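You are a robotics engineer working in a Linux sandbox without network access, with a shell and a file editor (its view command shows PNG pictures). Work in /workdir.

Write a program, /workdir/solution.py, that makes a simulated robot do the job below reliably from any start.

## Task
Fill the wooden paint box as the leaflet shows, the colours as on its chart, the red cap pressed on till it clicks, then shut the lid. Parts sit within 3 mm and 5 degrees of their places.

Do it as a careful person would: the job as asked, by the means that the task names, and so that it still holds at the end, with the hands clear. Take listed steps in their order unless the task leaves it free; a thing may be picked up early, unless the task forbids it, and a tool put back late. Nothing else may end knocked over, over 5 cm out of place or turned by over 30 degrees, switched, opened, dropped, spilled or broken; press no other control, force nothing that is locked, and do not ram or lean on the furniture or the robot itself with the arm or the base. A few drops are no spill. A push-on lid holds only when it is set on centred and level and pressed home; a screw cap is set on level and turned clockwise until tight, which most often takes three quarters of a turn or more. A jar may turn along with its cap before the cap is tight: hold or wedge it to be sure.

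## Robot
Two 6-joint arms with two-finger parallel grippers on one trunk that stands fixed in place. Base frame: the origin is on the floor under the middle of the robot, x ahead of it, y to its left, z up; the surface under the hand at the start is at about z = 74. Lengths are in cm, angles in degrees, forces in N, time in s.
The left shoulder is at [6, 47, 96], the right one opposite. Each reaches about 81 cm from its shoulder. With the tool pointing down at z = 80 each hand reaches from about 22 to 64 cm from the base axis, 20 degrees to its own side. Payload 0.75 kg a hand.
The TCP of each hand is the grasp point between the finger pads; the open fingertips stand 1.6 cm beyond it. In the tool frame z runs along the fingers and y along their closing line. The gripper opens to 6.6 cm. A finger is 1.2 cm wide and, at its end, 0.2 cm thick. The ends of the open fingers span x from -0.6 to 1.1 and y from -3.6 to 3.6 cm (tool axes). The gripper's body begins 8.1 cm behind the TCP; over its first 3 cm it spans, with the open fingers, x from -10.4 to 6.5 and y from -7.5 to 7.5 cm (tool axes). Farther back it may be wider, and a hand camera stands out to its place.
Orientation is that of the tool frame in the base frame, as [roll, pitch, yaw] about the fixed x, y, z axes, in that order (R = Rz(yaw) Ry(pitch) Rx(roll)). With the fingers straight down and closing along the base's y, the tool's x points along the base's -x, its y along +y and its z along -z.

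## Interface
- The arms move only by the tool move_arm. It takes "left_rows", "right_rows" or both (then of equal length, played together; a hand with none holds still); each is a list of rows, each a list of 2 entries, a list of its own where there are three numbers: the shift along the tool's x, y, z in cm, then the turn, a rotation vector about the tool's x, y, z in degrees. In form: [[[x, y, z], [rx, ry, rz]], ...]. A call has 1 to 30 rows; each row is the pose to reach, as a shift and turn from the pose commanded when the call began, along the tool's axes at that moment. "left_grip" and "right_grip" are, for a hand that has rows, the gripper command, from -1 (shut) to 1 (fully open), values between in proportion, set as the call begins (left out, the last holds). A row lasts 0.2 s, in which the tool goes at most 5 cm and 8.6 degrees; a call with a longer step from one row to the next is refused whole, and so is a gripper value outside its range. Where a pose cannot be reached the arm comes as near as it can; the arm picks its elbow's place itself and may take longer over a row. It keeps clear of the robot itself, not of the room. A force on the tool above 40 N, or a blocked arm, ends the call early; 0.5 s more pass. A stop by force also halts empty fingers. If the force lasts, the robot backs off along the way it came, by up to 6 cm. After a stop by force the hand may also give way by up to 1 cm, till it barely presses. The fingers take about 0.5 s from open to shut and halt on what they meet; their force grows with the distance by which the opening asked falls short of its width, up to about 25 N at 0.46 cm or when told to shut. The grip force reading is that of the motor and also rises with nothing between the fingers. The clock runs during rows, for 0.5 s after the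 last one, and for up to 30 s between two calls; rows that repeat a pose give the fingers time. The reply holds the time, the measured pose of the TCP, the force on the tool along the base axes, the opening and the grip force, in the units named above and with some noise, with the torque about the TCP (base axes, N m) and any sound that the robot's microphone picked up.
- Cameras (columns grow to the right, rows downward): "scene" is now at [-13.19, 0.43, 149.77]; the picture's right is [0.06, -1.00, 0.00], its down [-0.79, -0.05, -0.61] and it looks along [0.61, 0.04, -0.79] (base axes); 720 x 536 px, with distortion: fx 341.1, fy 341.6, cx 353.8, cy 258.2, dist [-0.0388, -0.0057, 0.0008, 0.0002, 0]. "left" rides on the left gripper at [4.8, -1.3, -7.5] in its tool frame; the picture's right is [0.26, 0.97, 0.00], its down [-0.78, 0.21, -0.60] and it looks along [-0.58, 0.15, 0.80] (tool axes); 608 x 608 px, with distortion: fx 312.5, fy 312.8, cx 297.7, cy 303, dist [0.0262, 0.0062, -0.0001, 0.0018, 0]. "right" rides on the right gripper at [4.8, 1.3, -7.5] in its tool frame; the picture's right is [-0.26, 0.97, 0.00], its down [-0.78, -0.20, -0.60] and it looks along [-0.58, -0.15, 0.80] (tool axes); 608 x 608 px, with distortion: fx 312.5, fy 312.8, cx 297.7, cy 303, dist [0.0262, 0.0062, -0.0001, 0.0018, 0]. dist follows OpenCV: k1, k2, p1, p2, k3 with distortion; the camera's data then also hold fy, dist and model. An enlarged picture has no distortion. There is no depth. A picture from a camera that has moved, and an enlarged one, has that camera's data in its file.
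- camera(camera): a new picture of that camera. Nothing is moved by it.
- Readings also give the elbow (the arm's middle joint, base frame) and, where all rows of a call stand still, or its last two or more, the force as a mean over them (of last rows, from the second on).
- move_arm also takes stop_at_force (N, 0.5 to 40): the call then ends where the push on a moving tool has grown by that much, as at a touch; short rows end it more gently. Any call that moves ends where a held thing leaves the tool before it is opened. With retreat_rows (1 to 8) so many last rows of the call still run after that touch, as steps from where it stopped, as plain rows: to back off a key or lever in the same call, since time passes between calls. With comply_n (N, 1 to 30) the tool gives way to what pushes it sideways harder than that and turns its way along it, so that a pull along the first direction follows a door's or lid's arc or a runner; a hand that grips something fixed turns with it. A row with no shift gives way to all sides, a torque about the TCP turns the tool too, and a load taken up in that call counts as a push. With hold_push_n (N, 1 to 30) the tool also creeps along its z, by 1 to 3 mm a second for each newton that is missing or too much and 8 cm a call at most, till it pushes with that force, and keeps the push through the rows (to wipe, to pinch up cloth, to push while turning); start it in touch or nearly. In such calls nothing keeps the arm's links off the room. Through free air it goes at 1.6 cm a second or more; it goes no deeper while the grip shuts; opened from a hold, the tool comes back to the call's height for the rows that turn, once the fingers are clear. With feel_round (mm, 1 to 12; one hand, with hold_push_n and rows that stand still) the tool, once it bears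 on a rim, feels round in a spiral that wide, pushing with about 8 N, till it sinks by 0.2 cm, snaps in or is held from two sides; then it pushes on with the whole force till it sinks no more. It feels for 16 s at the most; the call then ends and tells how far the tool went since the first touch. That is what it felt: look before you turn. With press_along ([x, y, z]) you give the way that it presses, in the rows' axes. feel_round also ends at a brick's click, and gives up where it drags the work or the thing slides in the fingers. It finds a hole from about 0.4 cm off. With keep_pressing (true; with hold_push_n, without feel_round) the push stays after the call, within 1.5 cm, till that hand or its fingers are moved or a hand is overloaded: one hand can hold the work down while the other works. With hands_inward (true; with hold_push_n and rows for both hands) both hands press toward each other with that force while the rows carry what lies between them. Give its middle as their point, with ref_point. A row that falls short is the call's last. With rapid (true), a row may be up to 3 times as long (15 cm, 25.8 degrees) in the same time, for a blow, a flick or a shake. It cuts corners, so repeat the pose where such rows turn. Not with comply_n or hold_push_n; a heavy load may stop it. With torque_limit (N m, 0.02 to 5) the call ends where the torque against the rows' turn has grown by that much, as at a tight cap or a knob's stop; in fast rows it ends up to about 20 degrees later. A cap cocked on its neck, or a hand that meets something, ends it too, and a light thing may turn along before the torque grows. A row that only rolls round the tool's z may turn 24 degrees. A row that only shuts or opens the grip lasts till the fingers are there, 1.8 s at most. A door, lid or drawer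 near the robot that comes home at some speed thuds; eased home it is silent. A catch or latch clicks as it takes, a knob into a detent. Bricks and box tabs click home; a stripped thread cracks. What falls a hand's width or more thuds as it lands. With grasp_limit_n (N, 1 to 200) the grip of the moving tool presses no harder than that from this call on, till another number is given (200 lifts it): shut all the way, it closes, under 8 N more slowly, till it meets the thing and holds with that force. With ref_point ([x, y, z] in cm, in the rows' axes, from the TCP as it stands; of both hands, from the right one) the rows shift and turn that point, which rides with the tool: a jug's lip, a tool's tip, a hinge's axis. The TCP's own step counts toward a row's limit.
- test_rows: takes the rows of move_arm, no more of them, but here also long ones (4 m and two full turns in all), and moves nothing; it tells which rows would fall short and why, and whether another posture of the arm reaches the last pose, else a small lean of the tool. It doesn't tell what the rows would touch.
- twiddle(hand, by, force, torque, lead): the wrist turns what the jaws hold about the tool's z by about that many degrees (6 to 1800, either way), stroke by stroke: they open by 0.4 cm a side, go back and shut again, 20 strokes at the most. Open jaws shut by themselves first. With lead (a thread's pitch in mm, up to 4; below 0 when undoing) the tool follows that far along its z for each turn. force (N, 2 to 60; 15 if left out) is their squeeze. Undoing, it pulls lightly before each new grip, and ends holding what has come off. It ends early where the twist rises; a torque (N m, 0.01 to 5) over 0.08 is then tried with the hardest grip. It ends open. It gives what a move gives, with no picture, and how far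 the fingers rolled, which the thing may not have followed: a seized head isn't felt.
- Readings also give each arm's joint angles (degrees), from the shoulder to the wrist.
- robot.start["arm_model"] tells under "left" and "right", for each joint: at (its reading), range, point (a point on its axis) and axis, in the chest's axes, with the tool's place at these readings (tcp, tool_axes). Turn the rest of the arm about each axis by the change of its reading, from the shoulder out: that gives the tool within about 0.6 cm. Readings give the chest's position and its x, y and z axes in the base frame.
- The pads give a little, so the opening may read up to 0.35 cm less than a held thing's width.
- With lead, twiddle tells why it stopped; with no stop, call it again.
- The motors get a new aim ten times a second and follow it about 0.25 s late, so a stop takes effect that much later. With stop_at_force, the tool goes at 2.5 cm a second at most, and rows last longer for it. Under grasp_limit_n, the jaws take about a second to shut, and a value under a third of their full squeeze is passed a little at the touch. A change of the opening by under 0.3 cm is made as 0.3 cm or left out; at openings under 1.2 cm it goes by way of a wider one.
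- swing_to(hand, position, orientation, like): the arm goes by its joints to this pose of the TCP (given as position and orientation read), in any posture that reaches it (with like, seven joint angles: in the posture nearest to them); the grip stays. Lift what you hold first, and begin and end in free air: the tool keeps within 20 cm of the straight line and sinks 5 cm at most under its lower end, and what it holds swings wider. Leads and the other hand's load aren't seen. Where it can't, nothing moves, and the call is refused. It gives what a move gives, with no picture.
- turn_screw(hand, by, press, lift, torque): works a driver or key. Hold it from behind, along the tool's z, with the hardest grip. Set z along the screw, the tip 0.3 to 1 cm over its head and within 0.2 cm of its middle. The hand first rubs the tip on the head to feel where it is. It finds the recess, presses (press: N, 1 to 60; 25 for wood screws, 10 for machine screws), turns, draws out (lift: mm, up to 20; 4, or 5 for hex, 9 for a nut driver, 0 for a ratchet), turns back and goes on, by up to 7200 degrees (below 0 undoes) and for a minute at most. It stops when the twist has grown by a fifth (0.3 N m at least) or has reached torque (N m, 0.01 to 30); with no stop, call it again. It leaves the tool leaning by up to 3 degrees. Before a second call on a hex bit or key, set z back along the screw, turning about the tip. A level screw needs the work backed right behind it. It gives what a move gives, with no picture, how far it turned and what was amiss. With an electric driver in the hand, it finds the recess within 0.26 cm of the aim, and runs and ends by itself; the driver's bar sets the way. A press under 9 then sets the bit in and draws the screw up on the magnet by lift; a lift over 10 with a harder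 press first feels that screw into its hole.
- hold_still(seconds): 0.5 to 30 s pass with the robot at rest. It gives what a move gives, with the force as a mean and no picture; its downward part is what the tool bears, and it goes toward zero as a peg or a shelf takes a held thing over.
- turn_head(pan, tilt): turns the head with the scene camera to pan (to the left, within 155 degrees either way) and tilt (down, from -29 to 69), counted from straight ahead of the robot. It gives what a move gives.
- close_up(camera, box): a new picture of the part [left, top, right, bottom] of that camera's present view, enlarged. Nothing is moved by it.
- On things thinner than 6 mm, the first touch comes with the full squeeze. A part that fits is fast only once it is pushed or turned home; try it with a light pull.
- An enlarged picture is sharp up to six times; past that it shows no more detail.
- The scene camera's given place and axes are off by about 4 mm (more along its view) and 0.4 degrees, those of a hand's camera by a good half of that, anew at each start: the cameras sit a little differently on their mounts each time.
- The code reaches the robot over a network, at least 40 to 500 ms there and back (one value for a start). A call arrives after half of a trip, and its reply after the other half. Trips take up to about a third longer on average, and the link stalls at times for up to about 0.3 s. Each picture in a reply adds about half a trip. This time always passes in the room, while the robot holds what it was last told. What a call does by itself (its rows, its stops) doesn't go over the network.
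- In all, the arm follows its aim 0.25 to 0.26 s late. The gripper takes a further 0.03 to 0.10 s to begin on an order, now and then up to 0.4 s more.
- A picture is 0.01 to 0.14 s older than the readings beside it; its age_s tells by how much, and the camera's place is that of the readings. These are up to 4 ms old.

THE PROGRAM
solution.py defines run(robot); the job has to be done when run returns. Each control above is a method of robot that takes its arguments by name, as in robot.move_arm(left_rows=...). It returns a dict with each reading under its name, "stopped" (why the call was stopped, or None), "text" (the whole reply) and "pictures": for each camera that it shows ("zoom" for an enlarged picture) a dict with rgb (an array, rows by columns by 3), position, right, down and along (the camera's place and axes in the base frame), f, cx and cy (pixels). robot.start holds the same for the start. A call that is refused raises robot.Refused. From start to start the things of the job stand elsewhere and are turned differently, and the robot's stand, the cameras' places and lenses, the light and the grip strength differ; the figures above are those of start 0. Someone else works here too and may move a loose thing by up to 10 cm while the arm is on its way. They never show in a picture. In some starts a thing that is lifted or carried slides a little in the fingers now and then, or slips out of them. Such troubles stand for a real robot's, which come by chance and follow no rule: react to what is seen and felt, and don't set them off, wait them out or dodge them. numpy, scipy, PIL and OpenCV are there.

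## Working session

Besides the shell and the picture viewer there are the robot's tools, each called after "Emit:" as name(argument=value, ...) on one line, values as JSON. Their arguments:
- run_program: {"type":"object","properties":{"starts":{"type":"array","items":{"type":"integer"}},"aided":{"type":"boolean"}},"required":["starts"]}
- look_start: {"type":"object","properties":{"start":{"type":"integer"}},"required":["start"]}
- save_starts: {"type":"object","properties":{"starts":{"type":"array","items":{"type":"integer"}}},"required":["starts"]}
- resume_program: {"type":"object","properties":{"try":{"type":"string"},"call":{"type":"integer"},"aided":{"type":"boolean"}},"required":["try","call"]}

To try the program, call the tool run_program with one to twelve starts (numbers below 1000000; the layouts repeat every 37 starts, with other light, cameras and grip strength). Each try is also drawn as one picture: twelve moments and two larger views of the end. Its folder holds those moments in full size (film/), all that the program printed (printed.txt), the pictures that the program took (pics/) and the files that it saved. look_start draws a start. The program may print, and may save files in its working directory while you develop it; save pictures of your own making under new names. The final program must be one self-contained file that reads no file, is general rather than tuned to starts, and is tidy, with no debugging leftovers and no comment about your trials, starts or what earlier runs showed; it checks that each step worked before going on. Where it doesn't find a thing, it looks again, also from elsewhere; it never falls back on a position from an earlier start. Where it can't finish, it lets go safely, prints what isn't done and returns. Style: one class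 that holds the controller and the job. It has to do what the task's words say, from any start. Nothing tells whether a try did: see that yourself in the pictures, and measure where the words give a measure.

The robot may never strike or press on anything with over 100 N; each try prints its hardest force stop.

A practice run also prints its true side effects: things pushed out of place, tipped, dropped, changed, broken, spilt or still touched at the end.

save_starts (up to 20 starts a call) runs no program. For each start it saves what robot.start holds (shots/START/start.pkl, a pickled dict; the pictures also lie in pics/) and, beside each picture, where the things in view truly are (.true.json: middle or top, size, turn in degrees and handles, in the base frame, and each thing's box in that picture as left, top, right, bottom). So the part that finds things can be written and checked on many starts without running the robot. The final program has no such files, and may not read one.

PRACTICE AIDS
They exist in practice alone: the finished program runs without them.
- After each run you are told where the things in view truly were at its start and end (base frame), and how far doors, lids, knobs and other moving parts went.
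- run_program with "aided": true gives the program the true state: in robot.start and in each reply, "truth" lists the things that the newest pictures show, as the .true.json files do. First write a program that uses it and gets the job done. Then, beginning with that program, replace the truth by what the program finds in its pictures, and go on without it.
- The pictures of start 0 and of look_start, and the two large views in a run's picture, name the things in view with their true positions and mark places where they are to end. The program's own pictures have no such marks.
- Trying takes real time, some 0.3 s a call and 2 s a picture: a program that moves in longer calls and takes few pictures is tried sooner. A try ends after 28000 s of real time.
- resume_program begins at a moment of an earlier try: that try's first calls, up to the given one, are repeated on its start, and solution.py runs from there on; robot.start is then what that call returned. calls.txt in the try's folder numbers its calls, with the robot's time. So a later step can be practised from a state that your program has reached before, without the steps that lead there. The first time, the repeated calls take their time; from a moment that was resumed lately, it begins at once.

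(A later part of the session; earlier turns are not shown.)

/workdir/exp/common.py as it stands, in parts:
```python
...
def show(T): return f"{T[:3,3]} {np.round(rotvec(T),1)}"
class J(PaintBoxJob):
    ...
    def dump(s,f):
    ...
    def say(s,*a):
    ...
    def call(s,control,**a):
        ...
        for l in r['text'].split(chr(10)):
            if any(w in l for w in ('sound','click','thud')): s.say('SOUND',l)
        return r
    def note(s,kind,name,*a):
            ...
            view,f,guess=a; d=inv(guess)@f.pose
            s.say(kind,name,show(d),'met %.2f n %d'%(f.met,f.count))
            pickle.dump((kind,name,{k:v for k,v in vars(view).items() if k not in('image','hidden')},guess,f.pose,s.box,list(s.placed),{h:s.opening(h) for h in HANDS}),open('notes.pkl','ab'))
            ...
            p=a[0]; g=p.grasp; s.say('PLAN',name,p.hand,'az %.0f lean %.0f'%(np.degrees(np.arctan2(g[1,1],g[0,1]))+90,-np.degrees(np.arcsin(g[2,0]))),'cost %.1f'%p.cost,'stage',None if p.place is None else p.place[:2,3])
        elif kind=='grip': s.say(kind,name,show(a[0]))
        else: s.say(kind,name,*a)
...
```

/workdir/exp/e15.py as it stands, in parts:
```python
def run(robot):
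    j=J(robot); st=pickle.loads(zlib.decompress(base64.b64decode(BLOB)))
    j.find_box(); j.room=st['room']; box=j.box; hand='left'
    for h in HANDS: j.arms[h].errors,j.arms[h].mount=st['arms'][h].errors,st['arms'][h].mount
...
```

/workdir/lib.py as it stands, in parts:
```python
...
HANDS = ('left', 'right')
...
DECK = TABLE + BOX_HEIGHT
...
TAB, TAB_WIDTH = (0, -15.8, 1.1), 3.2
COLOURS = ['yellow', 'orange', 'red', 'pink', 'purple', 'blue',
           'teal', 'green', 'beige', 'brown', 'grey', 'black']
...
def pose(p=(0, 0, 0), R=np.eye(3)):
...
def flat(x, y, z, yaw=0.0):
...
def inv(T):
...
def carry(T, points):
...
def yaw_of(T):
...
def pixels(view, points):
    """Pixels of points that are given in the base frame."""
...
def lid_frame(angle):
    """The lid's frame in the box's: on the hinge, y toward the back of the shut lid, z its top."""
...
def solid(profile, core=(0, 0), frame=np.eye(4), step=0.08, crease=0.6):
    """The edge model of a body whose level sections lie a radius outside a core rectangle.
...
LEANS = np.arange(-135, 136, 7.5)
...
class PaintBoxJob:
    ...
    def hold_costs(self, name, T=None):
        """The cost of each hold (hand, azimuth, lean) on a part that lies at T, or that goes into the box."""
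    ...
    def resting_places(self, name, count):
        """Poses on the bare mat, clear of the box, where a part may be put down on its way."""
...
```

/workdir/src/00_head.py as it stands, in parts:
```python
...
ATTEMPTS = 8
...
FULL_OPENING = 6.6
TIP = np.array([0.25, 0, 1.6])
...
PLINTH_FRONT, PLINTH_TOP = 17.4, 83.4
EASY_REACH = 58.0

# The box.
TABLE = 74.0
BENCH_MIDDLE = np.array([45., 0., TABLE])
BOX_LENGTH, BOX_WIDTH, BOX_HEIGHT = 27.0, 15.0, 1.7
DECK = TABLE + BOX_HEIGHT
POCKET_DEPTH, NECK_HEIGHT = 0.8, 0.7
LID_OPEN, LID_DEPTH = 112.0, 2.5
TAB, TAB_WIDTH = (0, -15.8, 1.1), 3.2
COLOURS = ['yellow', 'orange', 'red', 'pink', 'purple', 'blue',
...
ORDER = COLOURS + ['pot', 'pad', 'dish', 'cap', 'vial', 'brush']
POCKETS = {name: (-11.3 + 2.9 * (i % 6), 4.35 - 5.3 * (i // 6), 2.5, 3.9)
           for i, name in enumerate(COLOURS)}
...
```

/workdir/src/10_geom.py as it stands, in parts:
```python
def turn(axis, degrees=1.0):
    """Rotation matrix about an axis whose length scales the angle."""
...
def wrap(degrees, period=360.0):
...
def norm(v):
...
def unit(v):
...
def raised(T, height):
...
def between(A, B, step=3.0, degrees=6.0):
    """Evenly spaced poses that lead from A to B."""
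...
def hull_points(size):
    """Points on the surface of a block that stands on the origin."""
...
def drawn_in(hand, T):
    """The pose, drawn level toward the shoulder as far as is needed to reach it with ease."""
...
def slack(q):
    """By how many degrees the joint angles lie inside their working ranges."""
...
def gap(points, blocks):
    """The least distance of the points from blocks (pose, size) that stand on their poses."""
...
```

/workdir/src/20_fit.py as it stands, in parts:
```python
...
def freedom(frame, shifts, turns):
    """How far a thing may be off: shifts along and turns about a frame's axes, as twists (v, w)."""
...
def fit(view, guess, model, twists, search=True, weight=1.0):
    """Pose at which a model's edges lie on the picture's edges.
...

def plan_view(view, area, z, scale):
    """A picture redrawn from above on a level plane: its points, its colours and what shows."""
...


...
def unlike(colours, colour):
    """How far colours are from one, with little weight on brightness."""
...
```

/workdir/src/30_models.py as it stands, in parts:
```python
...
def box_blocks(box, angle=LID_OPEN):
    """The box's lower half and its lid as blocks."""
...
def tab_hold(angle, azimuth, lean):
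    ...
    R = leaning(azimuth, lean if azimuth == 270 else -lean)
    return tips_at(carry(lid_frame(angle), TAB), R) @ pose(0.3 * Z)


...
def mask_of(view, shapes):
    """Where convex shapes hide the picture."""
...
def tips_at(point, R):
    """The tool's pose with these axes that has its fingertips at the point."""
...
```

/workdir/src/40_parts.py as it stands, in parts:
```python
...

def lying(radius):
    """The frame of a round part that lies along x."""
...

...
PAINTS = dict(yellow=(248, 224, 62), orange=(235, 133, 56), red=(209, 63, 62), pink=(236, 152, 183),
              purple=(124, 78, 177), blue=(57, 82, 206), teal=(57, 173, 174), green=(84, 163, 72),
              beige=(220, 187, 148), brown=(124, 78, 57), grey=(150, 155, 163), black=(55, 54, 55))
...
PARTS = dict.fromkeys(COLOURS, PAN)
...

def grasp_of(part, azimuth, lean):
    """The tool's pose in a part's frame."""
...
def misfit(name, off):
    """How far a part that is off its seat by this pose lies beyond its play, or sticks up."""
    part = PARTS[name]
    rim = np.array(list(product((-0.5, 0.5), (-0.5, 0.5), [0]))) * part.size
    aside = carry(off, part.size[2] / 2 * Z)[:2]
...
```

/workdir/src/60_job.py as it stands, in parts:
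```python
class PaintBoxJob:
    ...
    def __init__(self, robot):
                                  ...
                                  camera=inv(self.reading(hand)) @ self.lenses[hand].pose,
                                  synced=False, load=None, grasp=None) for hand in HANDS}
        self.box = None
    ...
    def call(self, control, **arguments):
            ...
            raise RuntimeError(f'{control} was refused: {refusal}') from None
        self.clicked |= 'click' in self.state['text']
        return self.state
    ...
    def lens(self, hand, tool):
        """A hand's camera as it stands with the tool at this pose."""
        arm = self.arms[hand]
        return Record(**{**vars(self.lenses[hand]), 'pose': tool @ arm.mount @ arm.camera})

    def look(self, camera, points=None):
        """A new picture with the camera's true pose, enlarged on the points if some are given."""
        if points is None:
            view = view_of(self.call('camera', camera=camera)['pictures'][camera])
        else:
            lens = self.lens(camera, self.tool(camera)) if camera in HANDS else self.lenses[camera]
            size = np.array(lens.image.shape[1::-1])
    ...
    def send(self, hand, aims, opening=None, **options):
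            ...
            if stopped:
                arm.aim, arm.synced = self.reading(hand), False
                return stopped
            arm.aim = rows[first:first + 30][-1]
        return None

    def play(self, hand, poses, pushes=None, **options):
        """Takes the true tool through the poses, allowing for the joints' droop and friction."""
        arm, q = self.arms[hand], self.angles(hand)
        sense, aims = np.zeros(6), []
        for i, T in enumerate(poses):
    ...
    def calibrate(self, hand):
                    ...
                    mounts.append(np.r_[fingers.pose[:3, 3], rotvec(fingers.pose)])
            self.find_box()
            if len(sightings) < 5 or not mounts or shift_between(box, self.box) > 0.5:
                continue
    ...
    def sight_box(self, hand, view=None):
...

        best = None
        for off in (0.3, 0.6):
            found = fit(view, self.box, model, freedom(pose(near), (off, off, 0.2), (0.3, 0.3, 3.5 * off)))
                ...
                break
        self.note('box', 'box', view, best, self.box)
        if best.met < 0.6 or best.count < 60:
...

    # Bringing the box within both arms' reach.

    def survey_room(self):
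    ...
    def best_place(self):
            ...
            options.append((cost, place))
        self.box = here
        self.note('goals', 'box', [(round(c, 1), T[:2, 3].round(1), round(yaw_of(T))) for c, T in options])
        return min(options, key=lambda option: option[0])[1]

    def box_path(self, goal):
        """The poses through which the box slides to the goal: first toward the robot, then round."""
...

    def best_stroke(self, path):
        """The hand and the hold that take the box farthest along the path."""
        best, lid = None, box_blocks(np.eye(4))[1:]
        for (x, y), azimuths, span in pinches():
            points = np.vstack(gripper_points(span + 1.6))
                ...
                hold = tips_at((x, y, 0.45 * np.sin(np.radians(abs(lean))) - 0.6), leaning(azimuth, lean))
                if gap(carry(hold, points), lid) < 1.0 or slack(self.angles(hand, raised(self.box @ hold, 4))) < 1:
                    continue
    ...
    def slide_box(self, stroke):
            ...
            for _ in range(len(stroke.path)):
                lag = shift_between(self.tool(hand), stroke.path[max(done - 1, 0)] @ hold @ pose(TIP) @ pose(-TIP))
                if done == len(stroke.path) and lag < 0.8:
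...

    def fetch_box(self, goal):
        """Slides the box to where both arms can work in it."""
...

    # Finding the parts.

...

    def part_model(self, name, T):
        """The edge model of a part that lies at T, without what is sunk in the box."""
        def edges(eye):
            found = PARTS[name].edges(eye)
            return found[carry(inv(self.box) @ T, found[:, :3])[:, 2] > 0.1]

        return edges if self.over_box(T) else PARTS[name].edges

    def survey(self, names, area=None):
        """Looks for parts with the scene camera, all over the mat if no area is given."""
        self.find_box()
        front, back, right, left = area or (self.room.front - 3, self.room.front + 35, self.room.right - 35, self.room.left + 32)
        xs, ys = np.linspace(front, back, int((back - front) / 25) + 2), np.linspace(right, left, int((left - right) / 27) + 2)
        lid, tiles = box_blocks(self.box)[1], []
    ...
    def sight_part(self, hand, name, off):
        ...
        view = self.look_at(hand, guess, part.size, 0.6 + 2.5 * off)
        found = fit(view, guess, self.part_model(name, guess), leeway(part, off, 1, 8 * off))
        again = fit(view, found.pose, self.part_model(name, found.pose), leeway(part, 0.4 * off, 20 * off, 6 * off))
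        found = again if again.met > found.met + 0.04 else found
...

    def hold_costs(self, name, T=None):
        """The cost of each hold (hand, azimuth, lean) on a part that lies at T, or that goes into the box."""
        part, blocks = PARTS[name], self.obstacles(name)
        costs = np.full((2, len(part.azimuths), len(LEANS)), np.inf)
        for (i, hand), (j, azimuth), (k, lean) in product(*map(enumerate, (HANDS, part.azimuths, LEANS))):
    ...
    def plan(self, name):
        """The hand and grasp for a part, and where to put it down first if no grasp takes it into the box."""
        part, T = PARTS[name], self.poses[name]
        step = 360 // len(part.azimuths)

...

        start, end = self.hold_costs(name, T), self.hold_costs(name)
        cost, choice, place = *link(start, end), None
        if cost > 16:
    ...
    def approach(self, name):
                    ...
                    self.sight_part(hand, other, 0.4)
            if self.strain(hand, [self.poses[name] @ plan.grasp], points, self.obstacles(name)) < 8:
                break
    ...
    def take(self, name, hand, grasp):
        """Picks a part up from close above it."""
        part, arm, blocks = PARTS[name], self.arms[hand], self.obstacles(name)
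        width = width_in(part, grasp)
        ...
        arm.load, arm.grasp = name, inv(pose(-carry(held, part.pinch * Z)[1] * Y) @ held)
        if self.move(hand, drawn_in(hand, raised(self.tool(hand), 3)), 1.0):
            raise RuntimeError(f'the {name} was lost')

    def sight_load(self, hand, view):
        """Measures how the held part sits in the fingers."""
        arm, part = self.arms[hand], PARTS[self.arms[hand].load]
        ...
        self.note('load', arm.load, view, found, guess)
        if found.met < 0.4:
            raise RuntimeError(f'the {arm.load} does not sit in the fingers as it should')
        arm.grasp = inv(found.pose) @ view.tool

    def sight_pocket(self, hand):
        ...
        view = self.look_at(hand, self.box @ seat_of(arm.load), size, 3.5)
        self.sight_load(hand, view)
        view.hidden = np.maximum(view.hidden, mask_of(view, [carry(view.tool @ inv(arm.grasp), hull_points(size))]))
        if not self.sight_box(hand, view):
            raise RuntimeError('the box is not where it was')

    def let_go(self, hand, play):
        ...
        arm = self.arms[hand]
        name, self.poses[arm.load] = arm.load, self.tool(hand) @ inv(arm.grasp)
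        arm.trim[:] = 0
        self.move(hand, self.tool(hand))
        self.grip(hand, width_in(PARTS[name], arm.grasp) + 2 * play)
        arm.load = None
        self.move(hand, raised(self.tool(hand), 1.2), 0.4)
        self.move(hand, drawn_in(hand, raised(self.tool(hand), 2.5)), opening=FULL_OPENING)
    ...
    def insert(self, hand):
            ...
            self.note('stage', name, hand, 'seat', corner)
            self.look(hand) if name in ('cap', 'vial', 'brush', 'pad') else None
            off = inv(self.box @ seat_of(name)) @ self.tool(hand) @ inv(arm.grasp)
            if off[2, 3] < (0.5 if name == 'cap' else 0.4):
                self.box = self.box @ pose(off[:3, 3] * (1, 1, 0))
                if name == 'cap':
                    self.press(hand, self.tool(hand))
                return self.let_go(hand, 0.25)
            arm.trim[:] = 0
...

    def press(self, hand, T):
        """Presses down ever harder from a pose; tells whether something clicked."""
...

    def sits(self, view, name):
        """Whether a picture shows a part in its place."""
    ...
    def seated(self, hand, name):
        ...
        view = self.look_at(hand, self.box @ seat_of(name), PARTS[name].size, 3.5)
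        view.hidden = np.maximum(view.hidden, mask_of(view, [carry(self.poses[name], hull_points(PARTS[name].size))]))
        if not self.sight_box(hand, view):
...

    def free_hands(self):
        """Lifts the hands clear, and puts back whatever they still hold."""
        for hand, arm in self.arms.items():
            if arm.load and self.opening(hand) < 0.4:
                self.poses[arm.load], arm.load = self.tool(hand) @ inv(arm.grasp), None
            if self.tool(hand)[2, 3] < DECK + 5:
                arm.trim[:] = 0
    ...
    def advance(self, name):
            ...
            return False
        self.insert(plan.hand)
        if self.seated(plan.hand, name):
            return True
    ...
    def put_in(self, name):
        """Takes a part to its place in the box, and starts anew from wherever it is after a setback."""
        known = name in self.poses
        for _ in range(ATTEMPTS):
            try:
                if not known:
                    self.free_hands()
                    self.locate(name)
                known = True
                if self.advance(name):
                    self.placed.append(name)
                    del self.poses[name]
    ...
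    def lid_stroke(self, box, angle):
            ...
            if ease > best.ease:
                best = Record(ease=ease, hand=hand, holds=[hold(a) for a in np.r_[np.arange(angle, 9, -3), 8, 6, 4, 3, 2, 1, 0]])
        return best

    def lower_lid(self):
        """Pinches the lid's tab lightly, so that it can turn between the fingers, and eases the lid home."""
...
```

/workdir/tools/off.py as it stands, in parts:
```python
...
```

View /workdir/view/a.png

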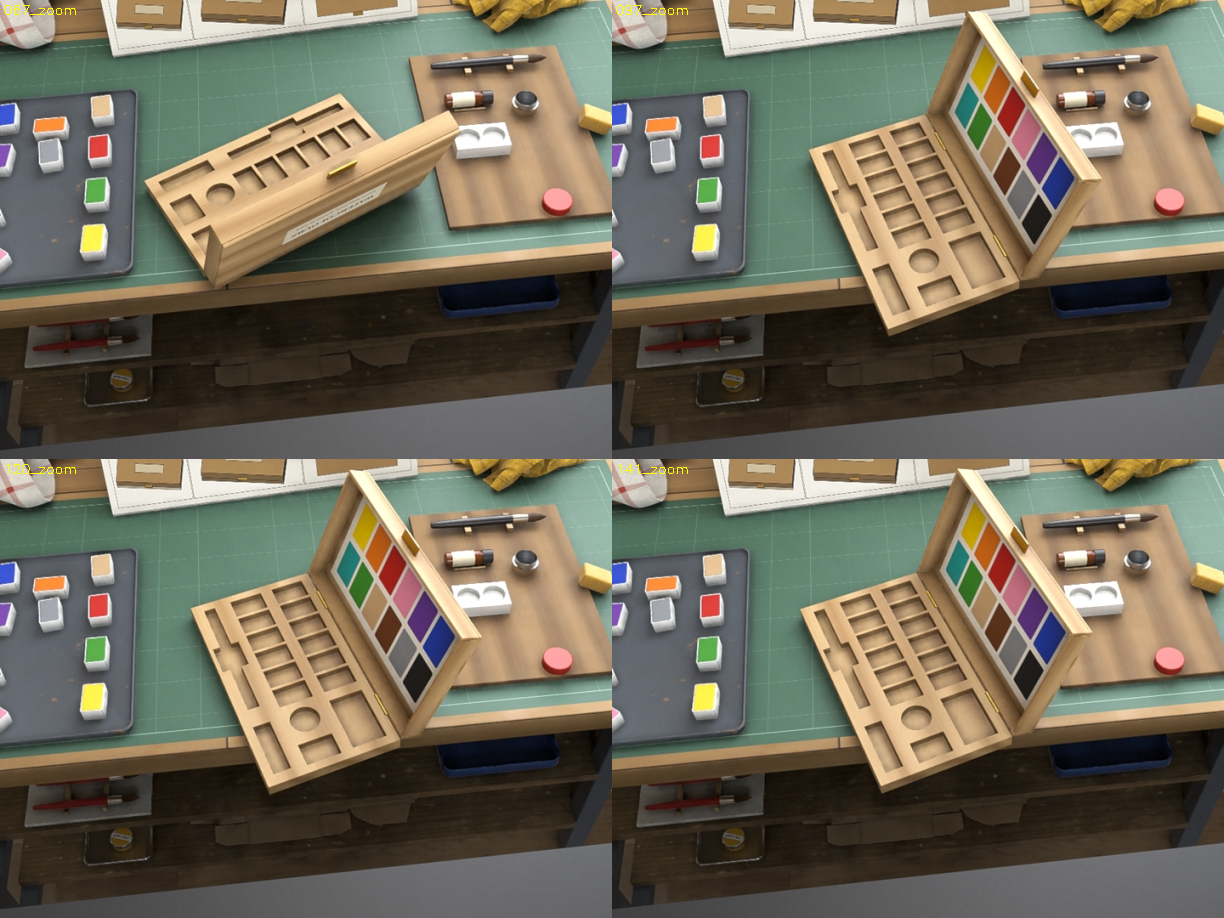

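```bash
cd /workdir && ls runs/022_start33/state*; cat > /tmp/t5.py <<'E'
import sys; sys.path[:0]=['/workdir/tools']
from off import *
j=offline(glob.glob('runs/022_start33/state_*_vial.pkl')[0],33)
print(show(j.box),j.placed,{k:v[:3,3] for k,v in j.poses.items() if k not in COLOURS})
for nm,T in (('at',j.poses['brush']),('box',None)):
    c=j.hold_costs('brush',T)
    for i,h in enumerate(HANDS):
        for k in range(2): print(nm,h,k,{int(l):round(x,1) for l,x in zip(LEANS,c[i,k]) if np.isfinite(x)})
print(show(j.poses['brush']))
print(len(j.resting_places('brush',30)))
E
python3 /tmp/t5.py; tail -12 runs/022_start33/log.txt | cut -c1-200; ls runs/022_start33/pics | grep png | tail -6
```

```text
runs/022_start33/state_135_ready.pkl
runs/022_start33/state_154_pot.pkl
runs/022_start33/state_186_pad.pkl
runs/022_start33/state_206_dish.pkl
runs/022_start33/state_292_cap.pkl
runs/022_start33/state_366_vial.pkl
runs/022_start33/state_371_brush.pkl
[48.72  0.62 75.84] rot [  -0.1     0.05 -109.99] ['pot', 'pad', 'dish'] {'cap': array([45.4 , -6.  , 76.46]), 'brush': array([ 68.92, -29.14,  74.49]), 'vial': array([40.43, -5.94, 75.19])}
at left 0 {}
at left 1 {}
at right 0 {}
at right 1 {}
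box left 0 {-37: np.float64(3.1), -30: np.float64(2.1), -22: np.float64(1.5), -15: np.float64(1.0), -7: np.float64(0.9), 0: np.float64(1.1), 7: np.float64(1.9), 15: np.float64(3.7)}
box left 1 {-15: np.float64(4.5), -7: np.float64(2.1), 0: np.float64(1.2), 7: np.float64(0.9), 15: np.float64(1.1), 22: np.float64(1.5), 30: np.float64(2.1), 37: np.float64(3.1), 45: np.float64(4.2)}
box right 0 {22: np.float64(4.7), 30: np.float64(3.4), 37: np.float64(3.5), 45: np.float64(9.0)}
box right 1 {-37: np.float64(3.5), -30: np.float64(3.2), -22: np.float64(4.0)}
[ 68.92 -29.14  74.49] rot [ -0.    -0.   -90.03]
30
 692.1 #355 box box [ 0.09 -0.05  0.14] [-0.1 -0.   0.1] met 0.63 n 105
 700.9 #359 seat vial (-1, -1) corner [-0.34 -0.16 -0.65] rot [0.3 0.4 0.1] F [7.7, 8.2, 1.1] w 1.65
 707.4 #365 box box [ 0.19  0.15 -0.16] [-0.1  0.1 -0.6] met 0.57 n 168
 707.4 #365 ERR vial the box is not where it was
 707.4 #365 FAILED the vial could not be put in
 709.8 #366 ERR brush no hold was found for the brush
 715.6 #369 ERR brush no hold was found for the brush
 715.6 #371 ERR brush no hold was found for the brush
 715.6 #371 FAILED the brush could not be put in
 748.0 #382 tab left 5.298113347939179 3.19
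 751.8 #384 STOP move_arm stopped in row 8 (left hand): the held thing left the tool; the commanded pose is now the measured one
 751.8 #384 lid left [ 0.69 -0.78  2.65] [ 0.9  3.5 -0.1] 0.0
418_zoom.png
419_zoom.png
430_left.png
432_left.png
436_left.png
440_zoom.png
```

```bash
cd /workdir && python3 tools/tile.py view/a.png 3 0.62 runs/022_start33/pics/430_left.png runs/022_start33/pics/432_left.png runs/022_start33/pics/440_zoom.png $(ls runs/022_start12/pics/*_left.png | tail -3 | head -2) $(ls runs/022_start12/pics/*_zoom.png | tail -1)
```

```text
(no output)
```

View /workdir/view/a.png

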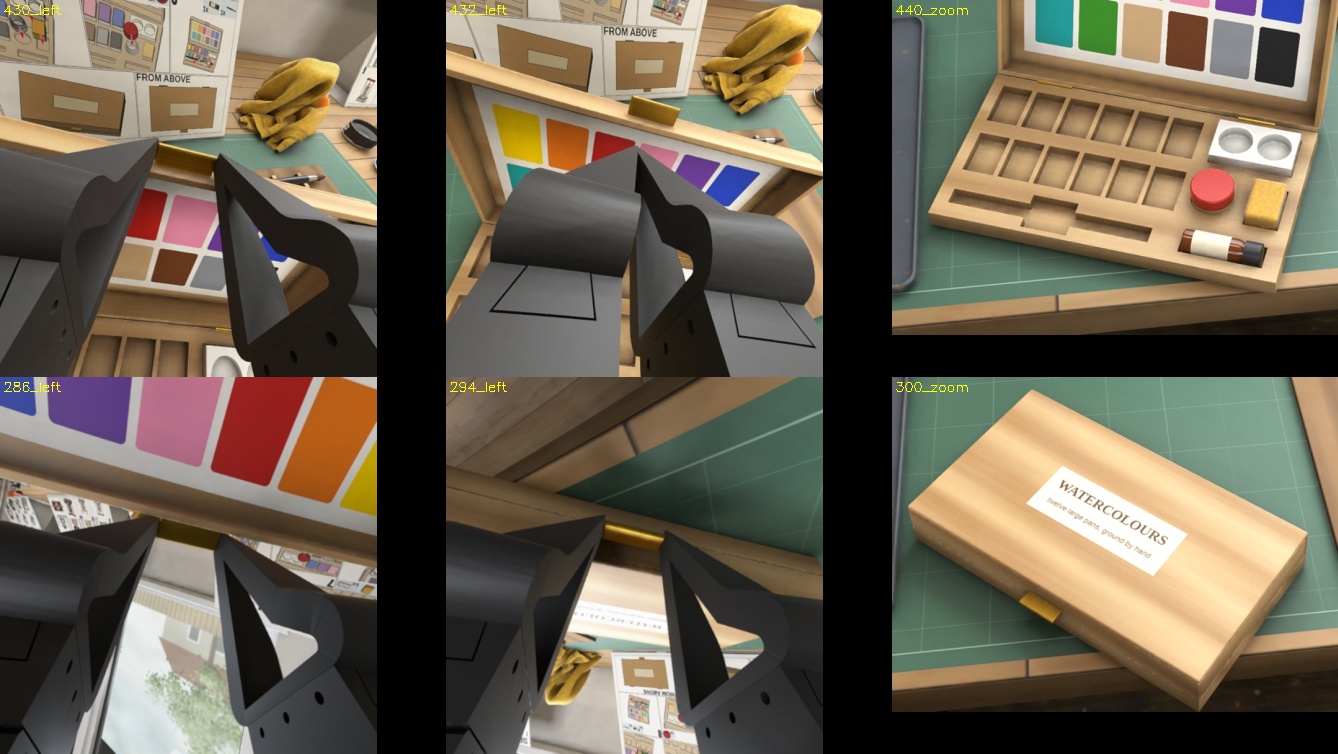

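```bash
cd /workdir && cat > /tmp/t6.py <<'E'
import sys; sys.path[:0]=['/workdir/tools']
from notes import *
from off import offline
def block(size,frame,step,r=0.05): return solid([(0,0,0),(r,0,0),(r,size[2],0),(0,size[2],0)],(size[0]/2-r,size[1]/2-r),frame,step)
lid=block((27,15,2.5),pose((0,-7.5,0)),.15)
tab=block((3.2,1.2,.3),pose((0,-15.6,.95)),.05)
model=lambda eye: np.vstack([lid(eye),tab(eye)])
ims=[]
for run,ns,hand,ops in (('022_start33',(432,436),'left',(0,5.2)),('022_start12',(294,298),'left',(3.2,5.2)),('022_start36',(None,),'right',(5.2,))):
    st=pickle.load(open(glob.glob(f'runs/{run}/state_*brush.pkl')[0],'rb')); box=st['box']; box=flat(*box[:2,3],DECK,yaw_of(box))
    for n,op in zip(ns,ops):
        if n is None: n=int(os.path.basename(sorted(glob.glob(f'runs/{run}/pics/*_{hand}.png'))[-1])[:3])
        if not glob.glob(f'runs/{run}/pics/{n:03d}_*'): n=int(os.path.basename(sorted(glob.glob(f'runs/{run}/pics/*_{hand}.png'))[-1])[:3])
        v=HV(run,n,hand,st,op); a=112 if '33' in run else 0
        T=box@lid_frame(a); e=model(carry(inv(T),v.pose[:3,3]))
        r=Record(pose=T,edges=e,hit=np.ones(len(e),bool)); im=draw(v,r,sc=2); c=pixels(v,carry(T,TAB))*2
        ims.append(cv2.getRectSubPix(im,(560,420),tuple(map(float,c))))
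sheet(ims,3)
E
python3 /tmp/t6.py
```

```text
(no output)
```

View /workdir/view/a.png

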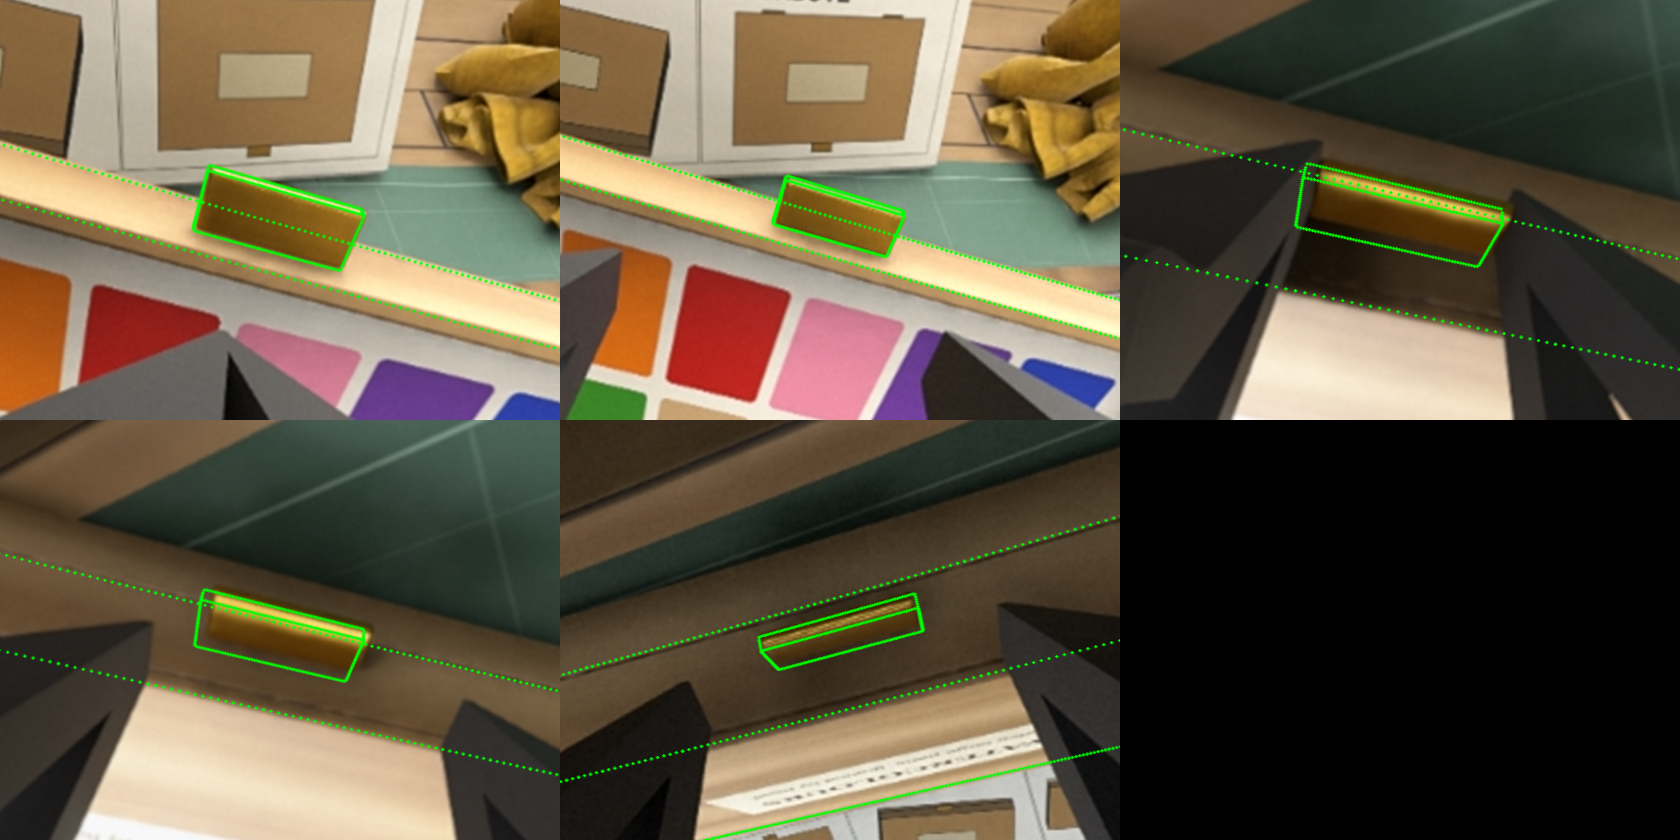

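```bash
cd /workdir && cp -r src /tmp/src_022 && python3 - <<'E'
import re
def sub(f,a,b,n=1):
    s=open(f).read(); assert s.count(a)>=1,(f,a); assert n==0 or s.count(a)==n,(f,a,s.count(a)); open(f,'w').write(s.replace(a,b))
H,G,F,M,P,J=['src/'+x for x in ('00_head.py','10_geom.py','20_fit.py','30_models.py','40_parts.py','60_job.py')]
sub(H,'POCKET_DEPTH, NECK_HEIGHT = 0.8, 0.7','POCKET_DEPTH, NECK_HEIGHT = 0.8, 0.5')
sub(H,'TAB, TAB_WIDTH = (0, -15.8, 1.1), 3.2','TAB, TAB_WIDTH = (0, -15.9, 1.1), 3.2')
sub(H,'TABLE = 74.0\n','TABLE, BOARD = 74.0, 74.8\n')
sub(M,'@ pose(0.3 * Z)','@ pose(0.55 * Z)')
sub(F,'def plan_view(','''def best_fit(view, model, tries, enough):
    """The best of several fits from a guess with its twists; the first that meets enough edges will do."""
    best = None
    for guess, twists in tries:
        found = fit(view, guess, model, twists)
        best = found if best is None or found.met > best.met + 0.03 else best
        if best.met > enough:
            break
    return best


def plan_view(''')
sub(P,'def lying(radius):','''def block(size, place, step):
    """The edge model of a block that stands on a place."""
    return solid([(0, 0, 0), (0.05, 0, 0), (0.05, size[2], 0), (0, size[2], 0)],
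                 (size[0] / 2 - 0.05, size[1] / 2 - 0.05), pose(place), step)


LID_PIECES = (block((BOX_LENGTH, BOX_WIDTH, LID_DEPTH), (0, -BOX_WIDTH / 2, 0), 0.2),
              block((TAB_WIDTH, 1.2, 0.3), (0, -BOX_WIDTH - 0.6, 0.95), 0.1))


def lid_edges(eye):
    return np.vstack([piece(eye) for piece in LID_PIECES])


def lying(radius):''')
sub(P,'def grasp_of(','''def rolls_of(part, T):
    """The poses that look like T: a part that lies on its round side may be rolled."""
    if part.period != 360:
        return [T]
    across = unit(np.cross(Z, T[:3, 0]))
    middle = part.size[2] / 2 * Z
    level = pose(carry(T, middle), np.column_stack([T[:3, 0], across, np.cross(T[:3, 0], across)]))
    return [level @ pose(R=turn(X, roll)) @ pose(-middle) for roll in range(-30, 31, 6)]


def grasp_of(''')
# listening
sub(J,"self.clicked |= 'click' in self.state['text']","self.clicked |= any(sound in self.state['text'].partition('heard')[2] for sound in ('click', 'snap'))")
# rest before a hand's picture
sub(J,'''enlarged on the points if some are given."""
        if points is None:''','''enlarged on the points if some are given."""
        if camera in HANDS and self.arms[camera].astir:
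            self.call('hold_still', seconds=2.0 if self.angles(camera)[2] < STRETCHED else 0.5)
            self.arms[camera].astir = False
        if points is None:''')
sub(J,"synced=False, load=None, grasp=None)","synced=False, astir=False, load=None, grasp=None)")
sub(J,'''        arm = self.arms[hand]
        rows = [T for A, B in''','''        arm = self.arms[hand]
        arm.astir = True
        rows = [T for A, B in''')
sub(H,'EASY_REACH = 58.0\n','EASY_REACH = 58.0\nSTRETCHED = 50.0\n')
# sight_box
s=open(J).read()
a=s.index("        best = None\n        for off in (0.3, 0.6):"); b=s.index("        self.note('box', 'box', view, best, self.box)")
s=s[:a]+'''        tries = [(self.box, freedom(pose(near), (off, off, 0.2), (0.3, 0.3, 3.5 * off))) for off in (0.3, 0.6)]
        best = best_fit(view, model, tries, 0.75)
'''+s[b:]
s=s.replace('''    # Bringing the box within both arms' reach.
''','''    def require_box(self, hand, view, T, size):
        """Corrects the box's pose from a picture with a part before it, or else from a wider one."""
        for wider in (False, True):
            view = self.look(hand) if wider else Record(**vars(view))
            view.hidden = np.maximum(view.hidden, mask_of(view, [carry(T, hull_points(size))]))
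            if self.sight_box(hand, view):
                return
        raise RuntimeError('the box is not where it was')

    # Bringing the box within both arms' reach.
''')
a=s.index("    def box_path("); b=s.index("    def best_stroke(")
s=s[:a]+'''    def box_path(self, overhang):
        """The poses through which the box slides home; it turns where it hangs little over the table's edge."""
        here = flat(*self.box[:2, 3], DECK, yaw_of(self.box))
        spin = wrap(yaw_of(self.home) - yaw_of(here))
        yaws = yaw_of(here) + np.linspace(0, spin, int(abs(spin) / 5) + 2)
        extent = max(np.abs(turn(Z, yaw)[0, :2]) @ (BOX_LENGTH / 2, BOX_WIDTH / 2) for yaw in yaws)
        x = max(min(self.room.front + extent - overhang, here[0, 3]), self.home[0, 3])
        path = [here]
        for T in [self.in_room(x, self.home[1, 3], yaw) for yaw in yaws] + [self.home]:
            path += between(path[-1], T, 1.5)
        return path[1:]

'''+s[b:]
s=s.replace("best, lid = None, box_blocks(np.eye(4))[1:]","best, lid = None, box_blocks(np.eye(4))[1:]\n        filling = [(seat_of(name), PARTS[name].size) for name in self.placed]")
s=s.replace("if gap(carry(hold, points), lid) < 1.0 or slack(self.angles(hand, raised(self.box @ hold, 4))) < 1:","if (gap(carry(hold, points), lid) < 1.0 or gap(carry(hold, points), filling) < 0.1\n                        or slack(self.angles(hand, raised(self.box @ hold, 4))) < 1):")
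s=s.replace(" @ hold @ pose(TIP) @ pose(-TIP))"," @ hold)")
a=s.index("    def fetch_box("); b=s.index("    # Finding the parts.")
s=s[:a]+'''    def fetch_box(self, play):
        """Slides the box home, where both arms can work in it, unless it is there but for some play."""
        for attempt in range(ATTEMPTS):
            off = inv(self.home) @ self.box
            if max(norm(off[:2, 3]), abs(yaw_of(off)) / 4) < play + 0.2 * attempt:
                return
            try:
                self.slide_box(self.best_stroke(self.box_path(2.5 + 0.7 * attempt)))
            except RuntimeError as setback:
                print(f'Trying again: {setback}.')
                self.free_hands()
            self.find_box()
            self.note('got', 'box', show(self.box), show(self.home))

'''+s[b:]
# part model and sighting
a=s.index("    def part_model("); b=s.index("    def survey(")
s=s[:a]+'''    def part_model(self, name, T):
        """The edge model of a part that lies at T, without what the deck hides of it."""
        def edges(eye):
            found = PARTS[name].edges(eye)
            points, eye = (carry(inv(self.box) @ T, p) for p in (found[:, :3], eye))
            passing = (points + (eye - points) * (points[:, 2:] / (points[:, 2:] - eye[2])))[:, :2]
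            x, y, length, width = POCKETS.get(name, POCKETS['pot'])
            through = (np.abs(passing - (x, y)) < (length / 2 - 0.05, width / 2 - 0.05)).all(1)
            return found[(points[:, 2] > 0.1) | through & (PARTS[name].period == 360)]

        return edges if self.over_box(T) else PARTS[name].edges

'''+s[b:]
s=s.replace('''        found = fit(view, guess, self.part_model(name, guess), leeway(part, off, 1, 8 * off))
''','''        sight = unit(self.lenses['scene'].pose[:3, 3] - guess[:3, 3])
        tries = [(pose(shift * sight) @ guess, leeway(part, (0.7 * off, 0.7 * off, 0.5 * off), 1, 8 * off))
                 for shift in (0, off, -off)] + [(guess, leeway(part, 1.3 * off, 20 * off, 12 * off))]
        found = best_fit(view, self.part_model(name, guess), tries, 0.8)
''')
# support and roll
s=s.replace('''    def hold_costs(self, name, T=None):''','''    def surroundings(self, name, T):
        """What the fingers must keep off round a part that lies at T, as blocks."""
        lowest = carry(T, hull_points(PARTS[name].size))[:, 2].min()
        ground = flat(*T[:2, 3], min(lowest, BOARD) - 5.1), (8, 8, 5)
        return self.obstacles(name) + [ground]

    def hold_costs(self, name, T=None):''')
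s=s.replace("part, blocks = PARTS[name], self.obstacles(name)\n        costs","part, blocks = PARTS[name], [] if T is None else self.surroundings(name, T)\n        costs")
s=s.replace('''        part, T = PARTS[name], self.poses[name]
        step = 360''','''        part = PARTS[name]
        step = 360''')
s=s.replace('''        start, end = self.hold_costs(name, T), self.hold_costs(name)
''','''        start, T = min(((self.hold_costs(name, T), T) for T in rolls_of(part, self.poses[name])), key=lambda option: option[0].min())
        end = self.hold_costs(name)
''')
s=s.replace("points, self.obstacles(name)) < 8:","points, self.surroundings(name, self.poses[name])) < 8:")
s=s.replace("part, arm, blocks = PARTS[name], self.arms[hand], self.obstacles(name)","part, arm, blocks = PARTS[name], self.arms[hand], self.surroundings(name, self.poses[name])")
s=s.replace('''        if self.move(hand, drawn_in(hand, raised(self.tool(hand), 3)), 1.0):
            raise RuntimeError(f'the {name} was lost')
''','''        self.move(hand, drawn_in(hand, raised(self.tool(hand), 3)), 1.0)
''')
s=s.replace('''                arm.aim, arm.synced = self.reading(hand), False
                return stopped
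            arm.aim = rows[first:first + 30][-1]
        return None
''','''                arm.aim, arm.synced = self.reading(hand), False
                break
            arm.aim = rows[first:first + 30][-1]
        if arm.load and self.opening(hand) < 0.5 * min(PARTS[arm.load].size):
            name, arm.load = arm.load, None
            self.poses[name] = self.tool(hand) @ inv(arm.grasp)
            raise RuntimeError(f'the {name} slipped out of the fingers')
        return stopped
''')
s=s.replace('''        """Measures how the held part sits in the fingers."""''','''        """Measures how the held part sits in the fingers; tells whether it was seen there."""''')
s=s.replace('''        if found.met < 0.4:
            raise RuntimeError(f'the {arm.load} does not sit in the fingers as it should')
        arm.grasp = inv(found.pose) @ view.tool
''','''        if found.met > 0.4:
            arm.grasp = inv(found.pose) @ view.tool
        return found.met > 0.4
''')
s=s.replace('''        self.sight_load(hand, view)
        view.hidden = np.maximum(view.hidden, mask_of(view, [carry(view.tool @ inv(arm.grasp), hull_points(size))]))
        if not self.sight_box(hand, view):
            raise RuntimeError('the box is not where it was')
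''','''        if not self.sight_load(hand, view):
            raise RuntimeError(f'the {arm.load} does not sit in the fingers as it should')
        self.require_box(hand, view, view.tool @ inv(arm.grasp), size)
''')
s=s.replace('''        name, self.poses[arm.load] = arm.load, self.tool(hand) @ inv(arm.grasp)
        arm.trim[:] = 0
        self.move(hand, self.tool(hand))
        self.grip(hand, width_in(PARTS[name], arm.grasp) + 2 * play)
        arm.load = None
''','''        name, self.poses[arm.load], arm.load = arm.load, self.tool(hand) @ inv(arm.grasp), None
        arm.trim[:] = 0
        self.move(hand, self.tool(hand))
        self.grip(hand, width_in(PARTS[name], arm.grasp) + 2 * play)
''')
s=s.replace("            self.look(hand) if name in ('cap', 'vial', 'brush', 'pad') else None\n","")
s=s.replace('''            if off[2, 3] < (0.5 if name == 'cap' else 0.4):
                self.box = self.box @ pose(off[:3, 3] * (1, 1, 0))
                if name == 'cap':
                    self.press(hand, self.tool(hand))
''','''            if off[2, 3] < (0.3 if name == 'cap' else 0.4):
                self.box = self.box @ pose(off[:3, 3] * (1, 1, 0))
                if name == 'cap':
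                    self.press(hand, self.tool(hand), 24)
''')
a=s.index("    def press("); b=s.index("    def sits(")
s=s[:a]+'''    def press(self, hand, T, most):
        """Presses down ever harder from a pose, till the cap clicks."""
        for force in range(6, most + 1, 6):
            if self.clicked or self.play(hand, [T] * 3, [(less - force) * Z for less in (4, 2, 0)]):
                break
            self.note('press', 'cap', force, show(inv(T) @ self.tool(hand)), self.state[hand + '_contact_force'])

    def press_cap(self, hand):
        """Presses the cap on with the shut fingertips."""
        top = tips_at(carry(self.box @ seat_of('cap'), PARTS['cap'].size[2] * Z), self.tool(hand))
        self.move(hand, raised(top, 1), opening=0)
        self.settle(hand, raised(top, 1))
        self.move(hand, top, 0.4)
        self.press(hand, top, 36)
        self.move(hand, drawn_in(hand, raised(top, 3)), 1.0)

'''+s[b:]
a=s.index("        view.hidden = np.maximum(view.hidden, mask_of(view, [carry(self.poses[name]"); b=s.index("    def free_hands(")
s=s[:a]+'''        self.require_box(hand, view, self.poses[name], PARTS[name].size)
        if not self.sits(view, name):
            return False
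        if name == 'cap' and not self.clicked:
            self.press_cap(hand)
        return True

'''+s[b:]
s=s.replace('''            if arm.load and self.opening(hand) < 0.4:
                self.poses[arm.load], arm.load = self.tool(hand) @ inv(arm.grasp), None
''','')
s=s.replace('''                    self.free_hands()
                    self.locate(name)
''','''                    self.free_hands()
                    self.find_box()
                    self.fetch_box(3.5)
                    self.locate(name)
''')
s=s.replace('''        self.find_box()
        front, back, right, left = area''','''        front, back, right, left = area''')
a=s.index("    def lower_lid(")
s=s[:a].replace("np.r_[np.arange(angle, 9, -3), 8, 6, 4, 3, 2, 1, 0]","np.r_[np.arange(angle, 6, -2), np.arange(min(angle, 6), -1.1, -0.4)]")+'''    def sight_lid(self, view, angles):
        """Measures the lid's angle, and by it the box's pose; tells whether the lid was seen near one of the angles."""
        tries = [(self.box @ lid_frame(angle), np.vstack([freedom(inv(lid_frame(angle)), (0.3, 0.3, 0.1), (0, 0, 1.5)),
                                                          freedom(np.eye(4), 0, (2, 0, 0))])) for angle in angles]
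        found = best_fit(view, lid_edges, tries, 0.85)
        self.note('box', 'lid', view, found, tries[0][0])
        if found.met < 0.5:
            return False
        self.lid = np.degrees(np.arctan2(-found.pose[2, 1], found.pose[2, 2]))
        self.box = found.pose @ inv(lid_frame(self.lid))
        return True

    def find_lid(self):
        """Finds how far the lid is open, with both arms out of the way."""
        for hand in HANDS:
            self.park(hand)
        view = self.look('scene', carry(self.box, hull_points((BOX_LENGTH + 3, BOX_WIDTH + 10, BOX_WIDTH))))
        if not self.sight_lid(view, np.arange(0, LID_OPEN + 1, 4)):
            self.find_box()
            self.lid = LID_OPEN
        self.note('lid', 'angle', self.lid, show(self.box))

    def lower_lid(self, force):
        """Pinches the lid's tab lightly, so that it can turn between the fingers, and eases the lid home."""
        stroke = self.lid_stroke(self.box, self.lid)
        if stroke.hand is None:
            raise RuntimeError('the lid is out of reach')
        hand, first = stroke.hand, stroke.holds[0]
        self.travel(hand, self.box @ first @ pose(-3.5 * Z), opening=FULL_OPENING)
        if not self.sight_lid(self.look(hand), [self.lid]):
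            raise RuntimeError('the lid is not where it was')
        poses = [self.box @ hold for hold in stroke.holds]
        self.settle(hand, poses[0] @ pose(-1.8 * Z), 0.2)
        self.move(hand, poses[0], 0.4)
        self.settle(hand, poses[0])
        self.grip(hand, 0, grasp_limit_n=force)
        self.note('tab', hand, stroke.ease, self.opening(hand))
        for done in range(0, len(poses), 15):
            if abs(self.opening(hand) - TAB_WIDTH) > 0.4 or self.play(hand, poses[done:done + 15]):
                break
            self.note('lid', hand, show(inv(poses[done:done + 15][-1]) @ self.tool(hand)), self.opening(hand))
            self.lid = max(self.lid - 30, 0)
        self.move(hand, self.tool(hand))
        self.grip(hand, TAB_WIDTH + 2)
        self.move(hand, self.tool(hand) @ pose(-3.5 * Z), 1.0)

    def shut_lid(self):
        """Lowers the lid till it is seen to be shut."""
        for attempt in range(ATTEMPTS):
            try:
                self.lower_lid(min(10 + 4 * attempt, 22))
            except RuntimeError as setback:
                print(f'Trying again: {setback}.')
            self.find_lid()
            if self.lid < 2:
                return
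        raise RuntimeError('the lid does not shut')

    # The job.

    def prepare(self):
        """Learns the room and the arms, finds the parts and brings the box within reach."""
        self.find_box()
        self.survey_room()
        self.note('room', 'box', show(self.box), vars(self.room))
        for hand in HANDS:
            self.calibrate(hand)
        self.survey(ORDER)
        self.note('survey', 'missing', [name for name in ORDER if name not in self.poses])
        self.home = self.best_place()
        self.fetch_box(1.5)

    def review(self):
        """Looks the box over, and takes the parts that don't seem to sit in it off the list."""
        self.find_box()
        view = self.look('scene', carry(self.box, hull_points((BOX_LENGTH + 1, BOX_WIDTH + 1, 2))))
        for name in list(self.placed):
            if not (name == 'pot' and 'cap' in self.placed or self.sits(view, name)):
                self.placed.remove(name)
                self.poses[name] = self.box @ seat_of(name)

    def fill(self):
        """Puts in the parts that aren't in the box yet, in the leaflet's order."""
        for name in ORDER:
            if name not in self.placed and (name != 'cap' or 'pot' in self.placed):
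                try:
                    self.put_in(name)
                except RuntimeError as failure:
                    print(f'Left for now: {failure}.')
                    self.free_hands()
                self.note('done', name)

    def work(self):
        """Does the job; if it can't be finished, lets go and tells what is left."""
        try:
            self.prepare()
            self.note('done', 'ready')
            self.fill()
            self.review()
            self.fill()
            if len(self.placed) == len(ORDER):
                self.find_box()
                self.shut_lid()
        except RuntimeError as failure:
            print(f'Stopped: {failure}.')
        try:
            self.free_hands()
            for hand in HANDS:
                self.park(hand)
        except RuntimeError as failure:
            print(f'The hands could not be cleared: {failure}.')
        left = [f'putting in the {name}' for name in ORDER if name not in self.placed]
        left += ['hearing the cap click'] * (not self.clicked) + ['shutting the lid'] * int(self.lid >= 2)
        print(f'Not done: {", ".join(left)}.' if left else 'The paint box is filled and shut.')


def run(robot):
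    PaintBoxJob(robot).work()
'''
s=s.replace('''        self.box = here
        self.note('goals\'''','''        self.box = here
        self.note('goals\'''')
s=s.replace('''        self.insert(plan.hand)
''','''        self.insert(plan.hand)
''')
s=s.replace('''        known = name in self.poses
        for _ in range(ATTEMPTS):''','''        known = name in self.poses
        self.clicked &= 'cap' in self.placed or name == 'cap' and self.clicked and known and self.over_box(self.poses[name])
        for _ in range(ATTEMPTS):''') if False else s
open(J,'w').write(s)
C='exp/common.py'
sub(C,"if any(w in l for w in ('sound','click','thud')): s.say('SOUND',l)","if 'heard' in l: s.say('SOUND',l)")
sub(C,"        elif kind=='grip':","        elif kind=='done': s.dump(f'state_{s.n}_{name}.pkl')\n        elif kind=='grip':")
sub(C,"            s.say(kind,name,show(d),'met %.2f n %d'%(f.met,f.count))","            col=colours_at(view,f.pose,PAN.marks).mean(0) if name in COLOURS else None\n            s.say(kind,name,show(d),'met %.2f n %d'%(f.met,f.count),'' if col is None else 'rgb %s %s'%(col.astype(int),[(c,round(float(unlike(col,PAINTS[c])),2)) for c in sorted(PAINTS,key=lambda c:unlike(col,PAINTS[c]))[:2]]))")
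open('exp/full.py','w').write('def run(robot):\n    J(robot).work()\n')
E
tools/build.sh exp/common.py exp/full.py; grep -n "clicked" src/60_job.py
cat > /tmp/t7.py <<'E'
import sys; sys.path[:0]=['/workdir/tools']
from notes import *
from off import offline
ims=[]
def note(kind,name,view,f,guess): print('   ',kind,name,show(inv(guess)@f.pose),'met %.2f n %d'%(f.met,f.count)); note.last=(view,f)
for run in ('022_start33','022_start12','022_start36'):
    j=offline(glob.glob(f'runs/{run}/state_*brush.pkl')[0],int(run.split('start')[1])); j.note=note
    v=V(sorted(glob.glob(f'runs/{run}/pics/*_zoom.png'))[-1][:-4]); j.box=flat(*j.box[:2,3],DECK,yaw_of(j.box)); t=time.time()
    print(run,j.sight_lid(v,np.arange(0,113,4)),j.lid,show(j.box),time.time()-t); ims.append(draw(*note.last))
    if '33' in run:
        for name in ('pot','pad','dish','cap','vial','brush','red'): print(name,j.sits(v,name))
        print(vars(j.plan('brush')))
    if '36' in run:
        n=[n for n in notes(run) if n[0]=='seated' and n[1]=='brush'][0]; v=view_for(run,n,state(run)); j.box=n[5]; print(j.sits(v,'brush')); ims.append(draw(*note.last))
sheet(ims,2,sc=.8)
E
python3 /tmp/t7.py
```

```text
18:        self.clicked = False
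27:        self.clicked |= any(sound in self.state['text'].partition('heard')[2] for sound in ('click', 'snap'))
732:            if self.clicked or self.play(hand, [T] * 3, [(less - force) * Z for less in (4, 2, 0)]):
760:        if name == 'cap' and not self.clicked:
956:        left += ['hearing the cap click'] * (not self.clicked) + ['shutting the lid'] * int(self.lid >= 2)
    box lid [ 0.02  0.07 -0.16] rot [-111.54    0.     -0.  ] met 0.99 n 269
022_start33 True 111.53962312795446 [48.97  0.4  75.54] rot [  -0.     -0.   -110.55] 2.86685848236084
    seated pot [ 0.11 -0.06 -0.02] rot [-1.81 -2.44  0.  ] met 0.32 n 116
pot False
    seated pad [-0.    0.11  0.08] rot [ 0.98 -1.33 -1.4 ] met 0.80 n 78
pad True
    seated dish [-0.04 -0.01  0.13] rot [0.07 0.65 0.92] met 0.86 n 346
dish True
    seated cap [ 0.04 -0.07  0.05] rot [2.1 0.  0. ] met 0.93 n 255
cap True
    seated vial [-0.09  0.12  0.11] rot [-0.    0.34 -0.02] met 0.85 n 217
vial True
    seated brush [-0.1   0.13  0.17] rot [0.   1.08 0.37] met 0.48 n 67
brush False
    seated red [ 0.03 -0.35 -0.27] rot [ 2.88  5.06 -0.82] met 0.51 n 160
red False
{'hand': 'right', 'grasp': array([[-0.92,  0.  , -0.38,  0.84],
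       [ 0.  ,  1.  ,  0.  , -0.  ],
       [ 0.38,  0.  , -0.92,  1.68],
       [ 0.  ,  0.  ,  0.  ,  1.  ]]), 'place': None, 'cost': np.float64(12.409728999030083)}
    box lid [-0.02 -0.17  0.02] rot [-0.47 -0.   -0.64] met 0.71 n 564
022_start12 True 0.46947294492770275 [44.25 -0.47 75.72] rot [  -0.     -0.   -130.81] 2.933772325515747
    box lid [ 0.03  0.26 -0.37] rot [-0.34  0.    0.15] met 0.81 n 579
022_start36 True 0.33780217520731914 [42.81 -9.17 75.33] rot [  0.     0.   -94.39] 2.950590133666992
    seated brush [-0.08 -0.08  0.3 ] rot [-0.    4.24  1.2 ] met 0.67 n 148
False
```

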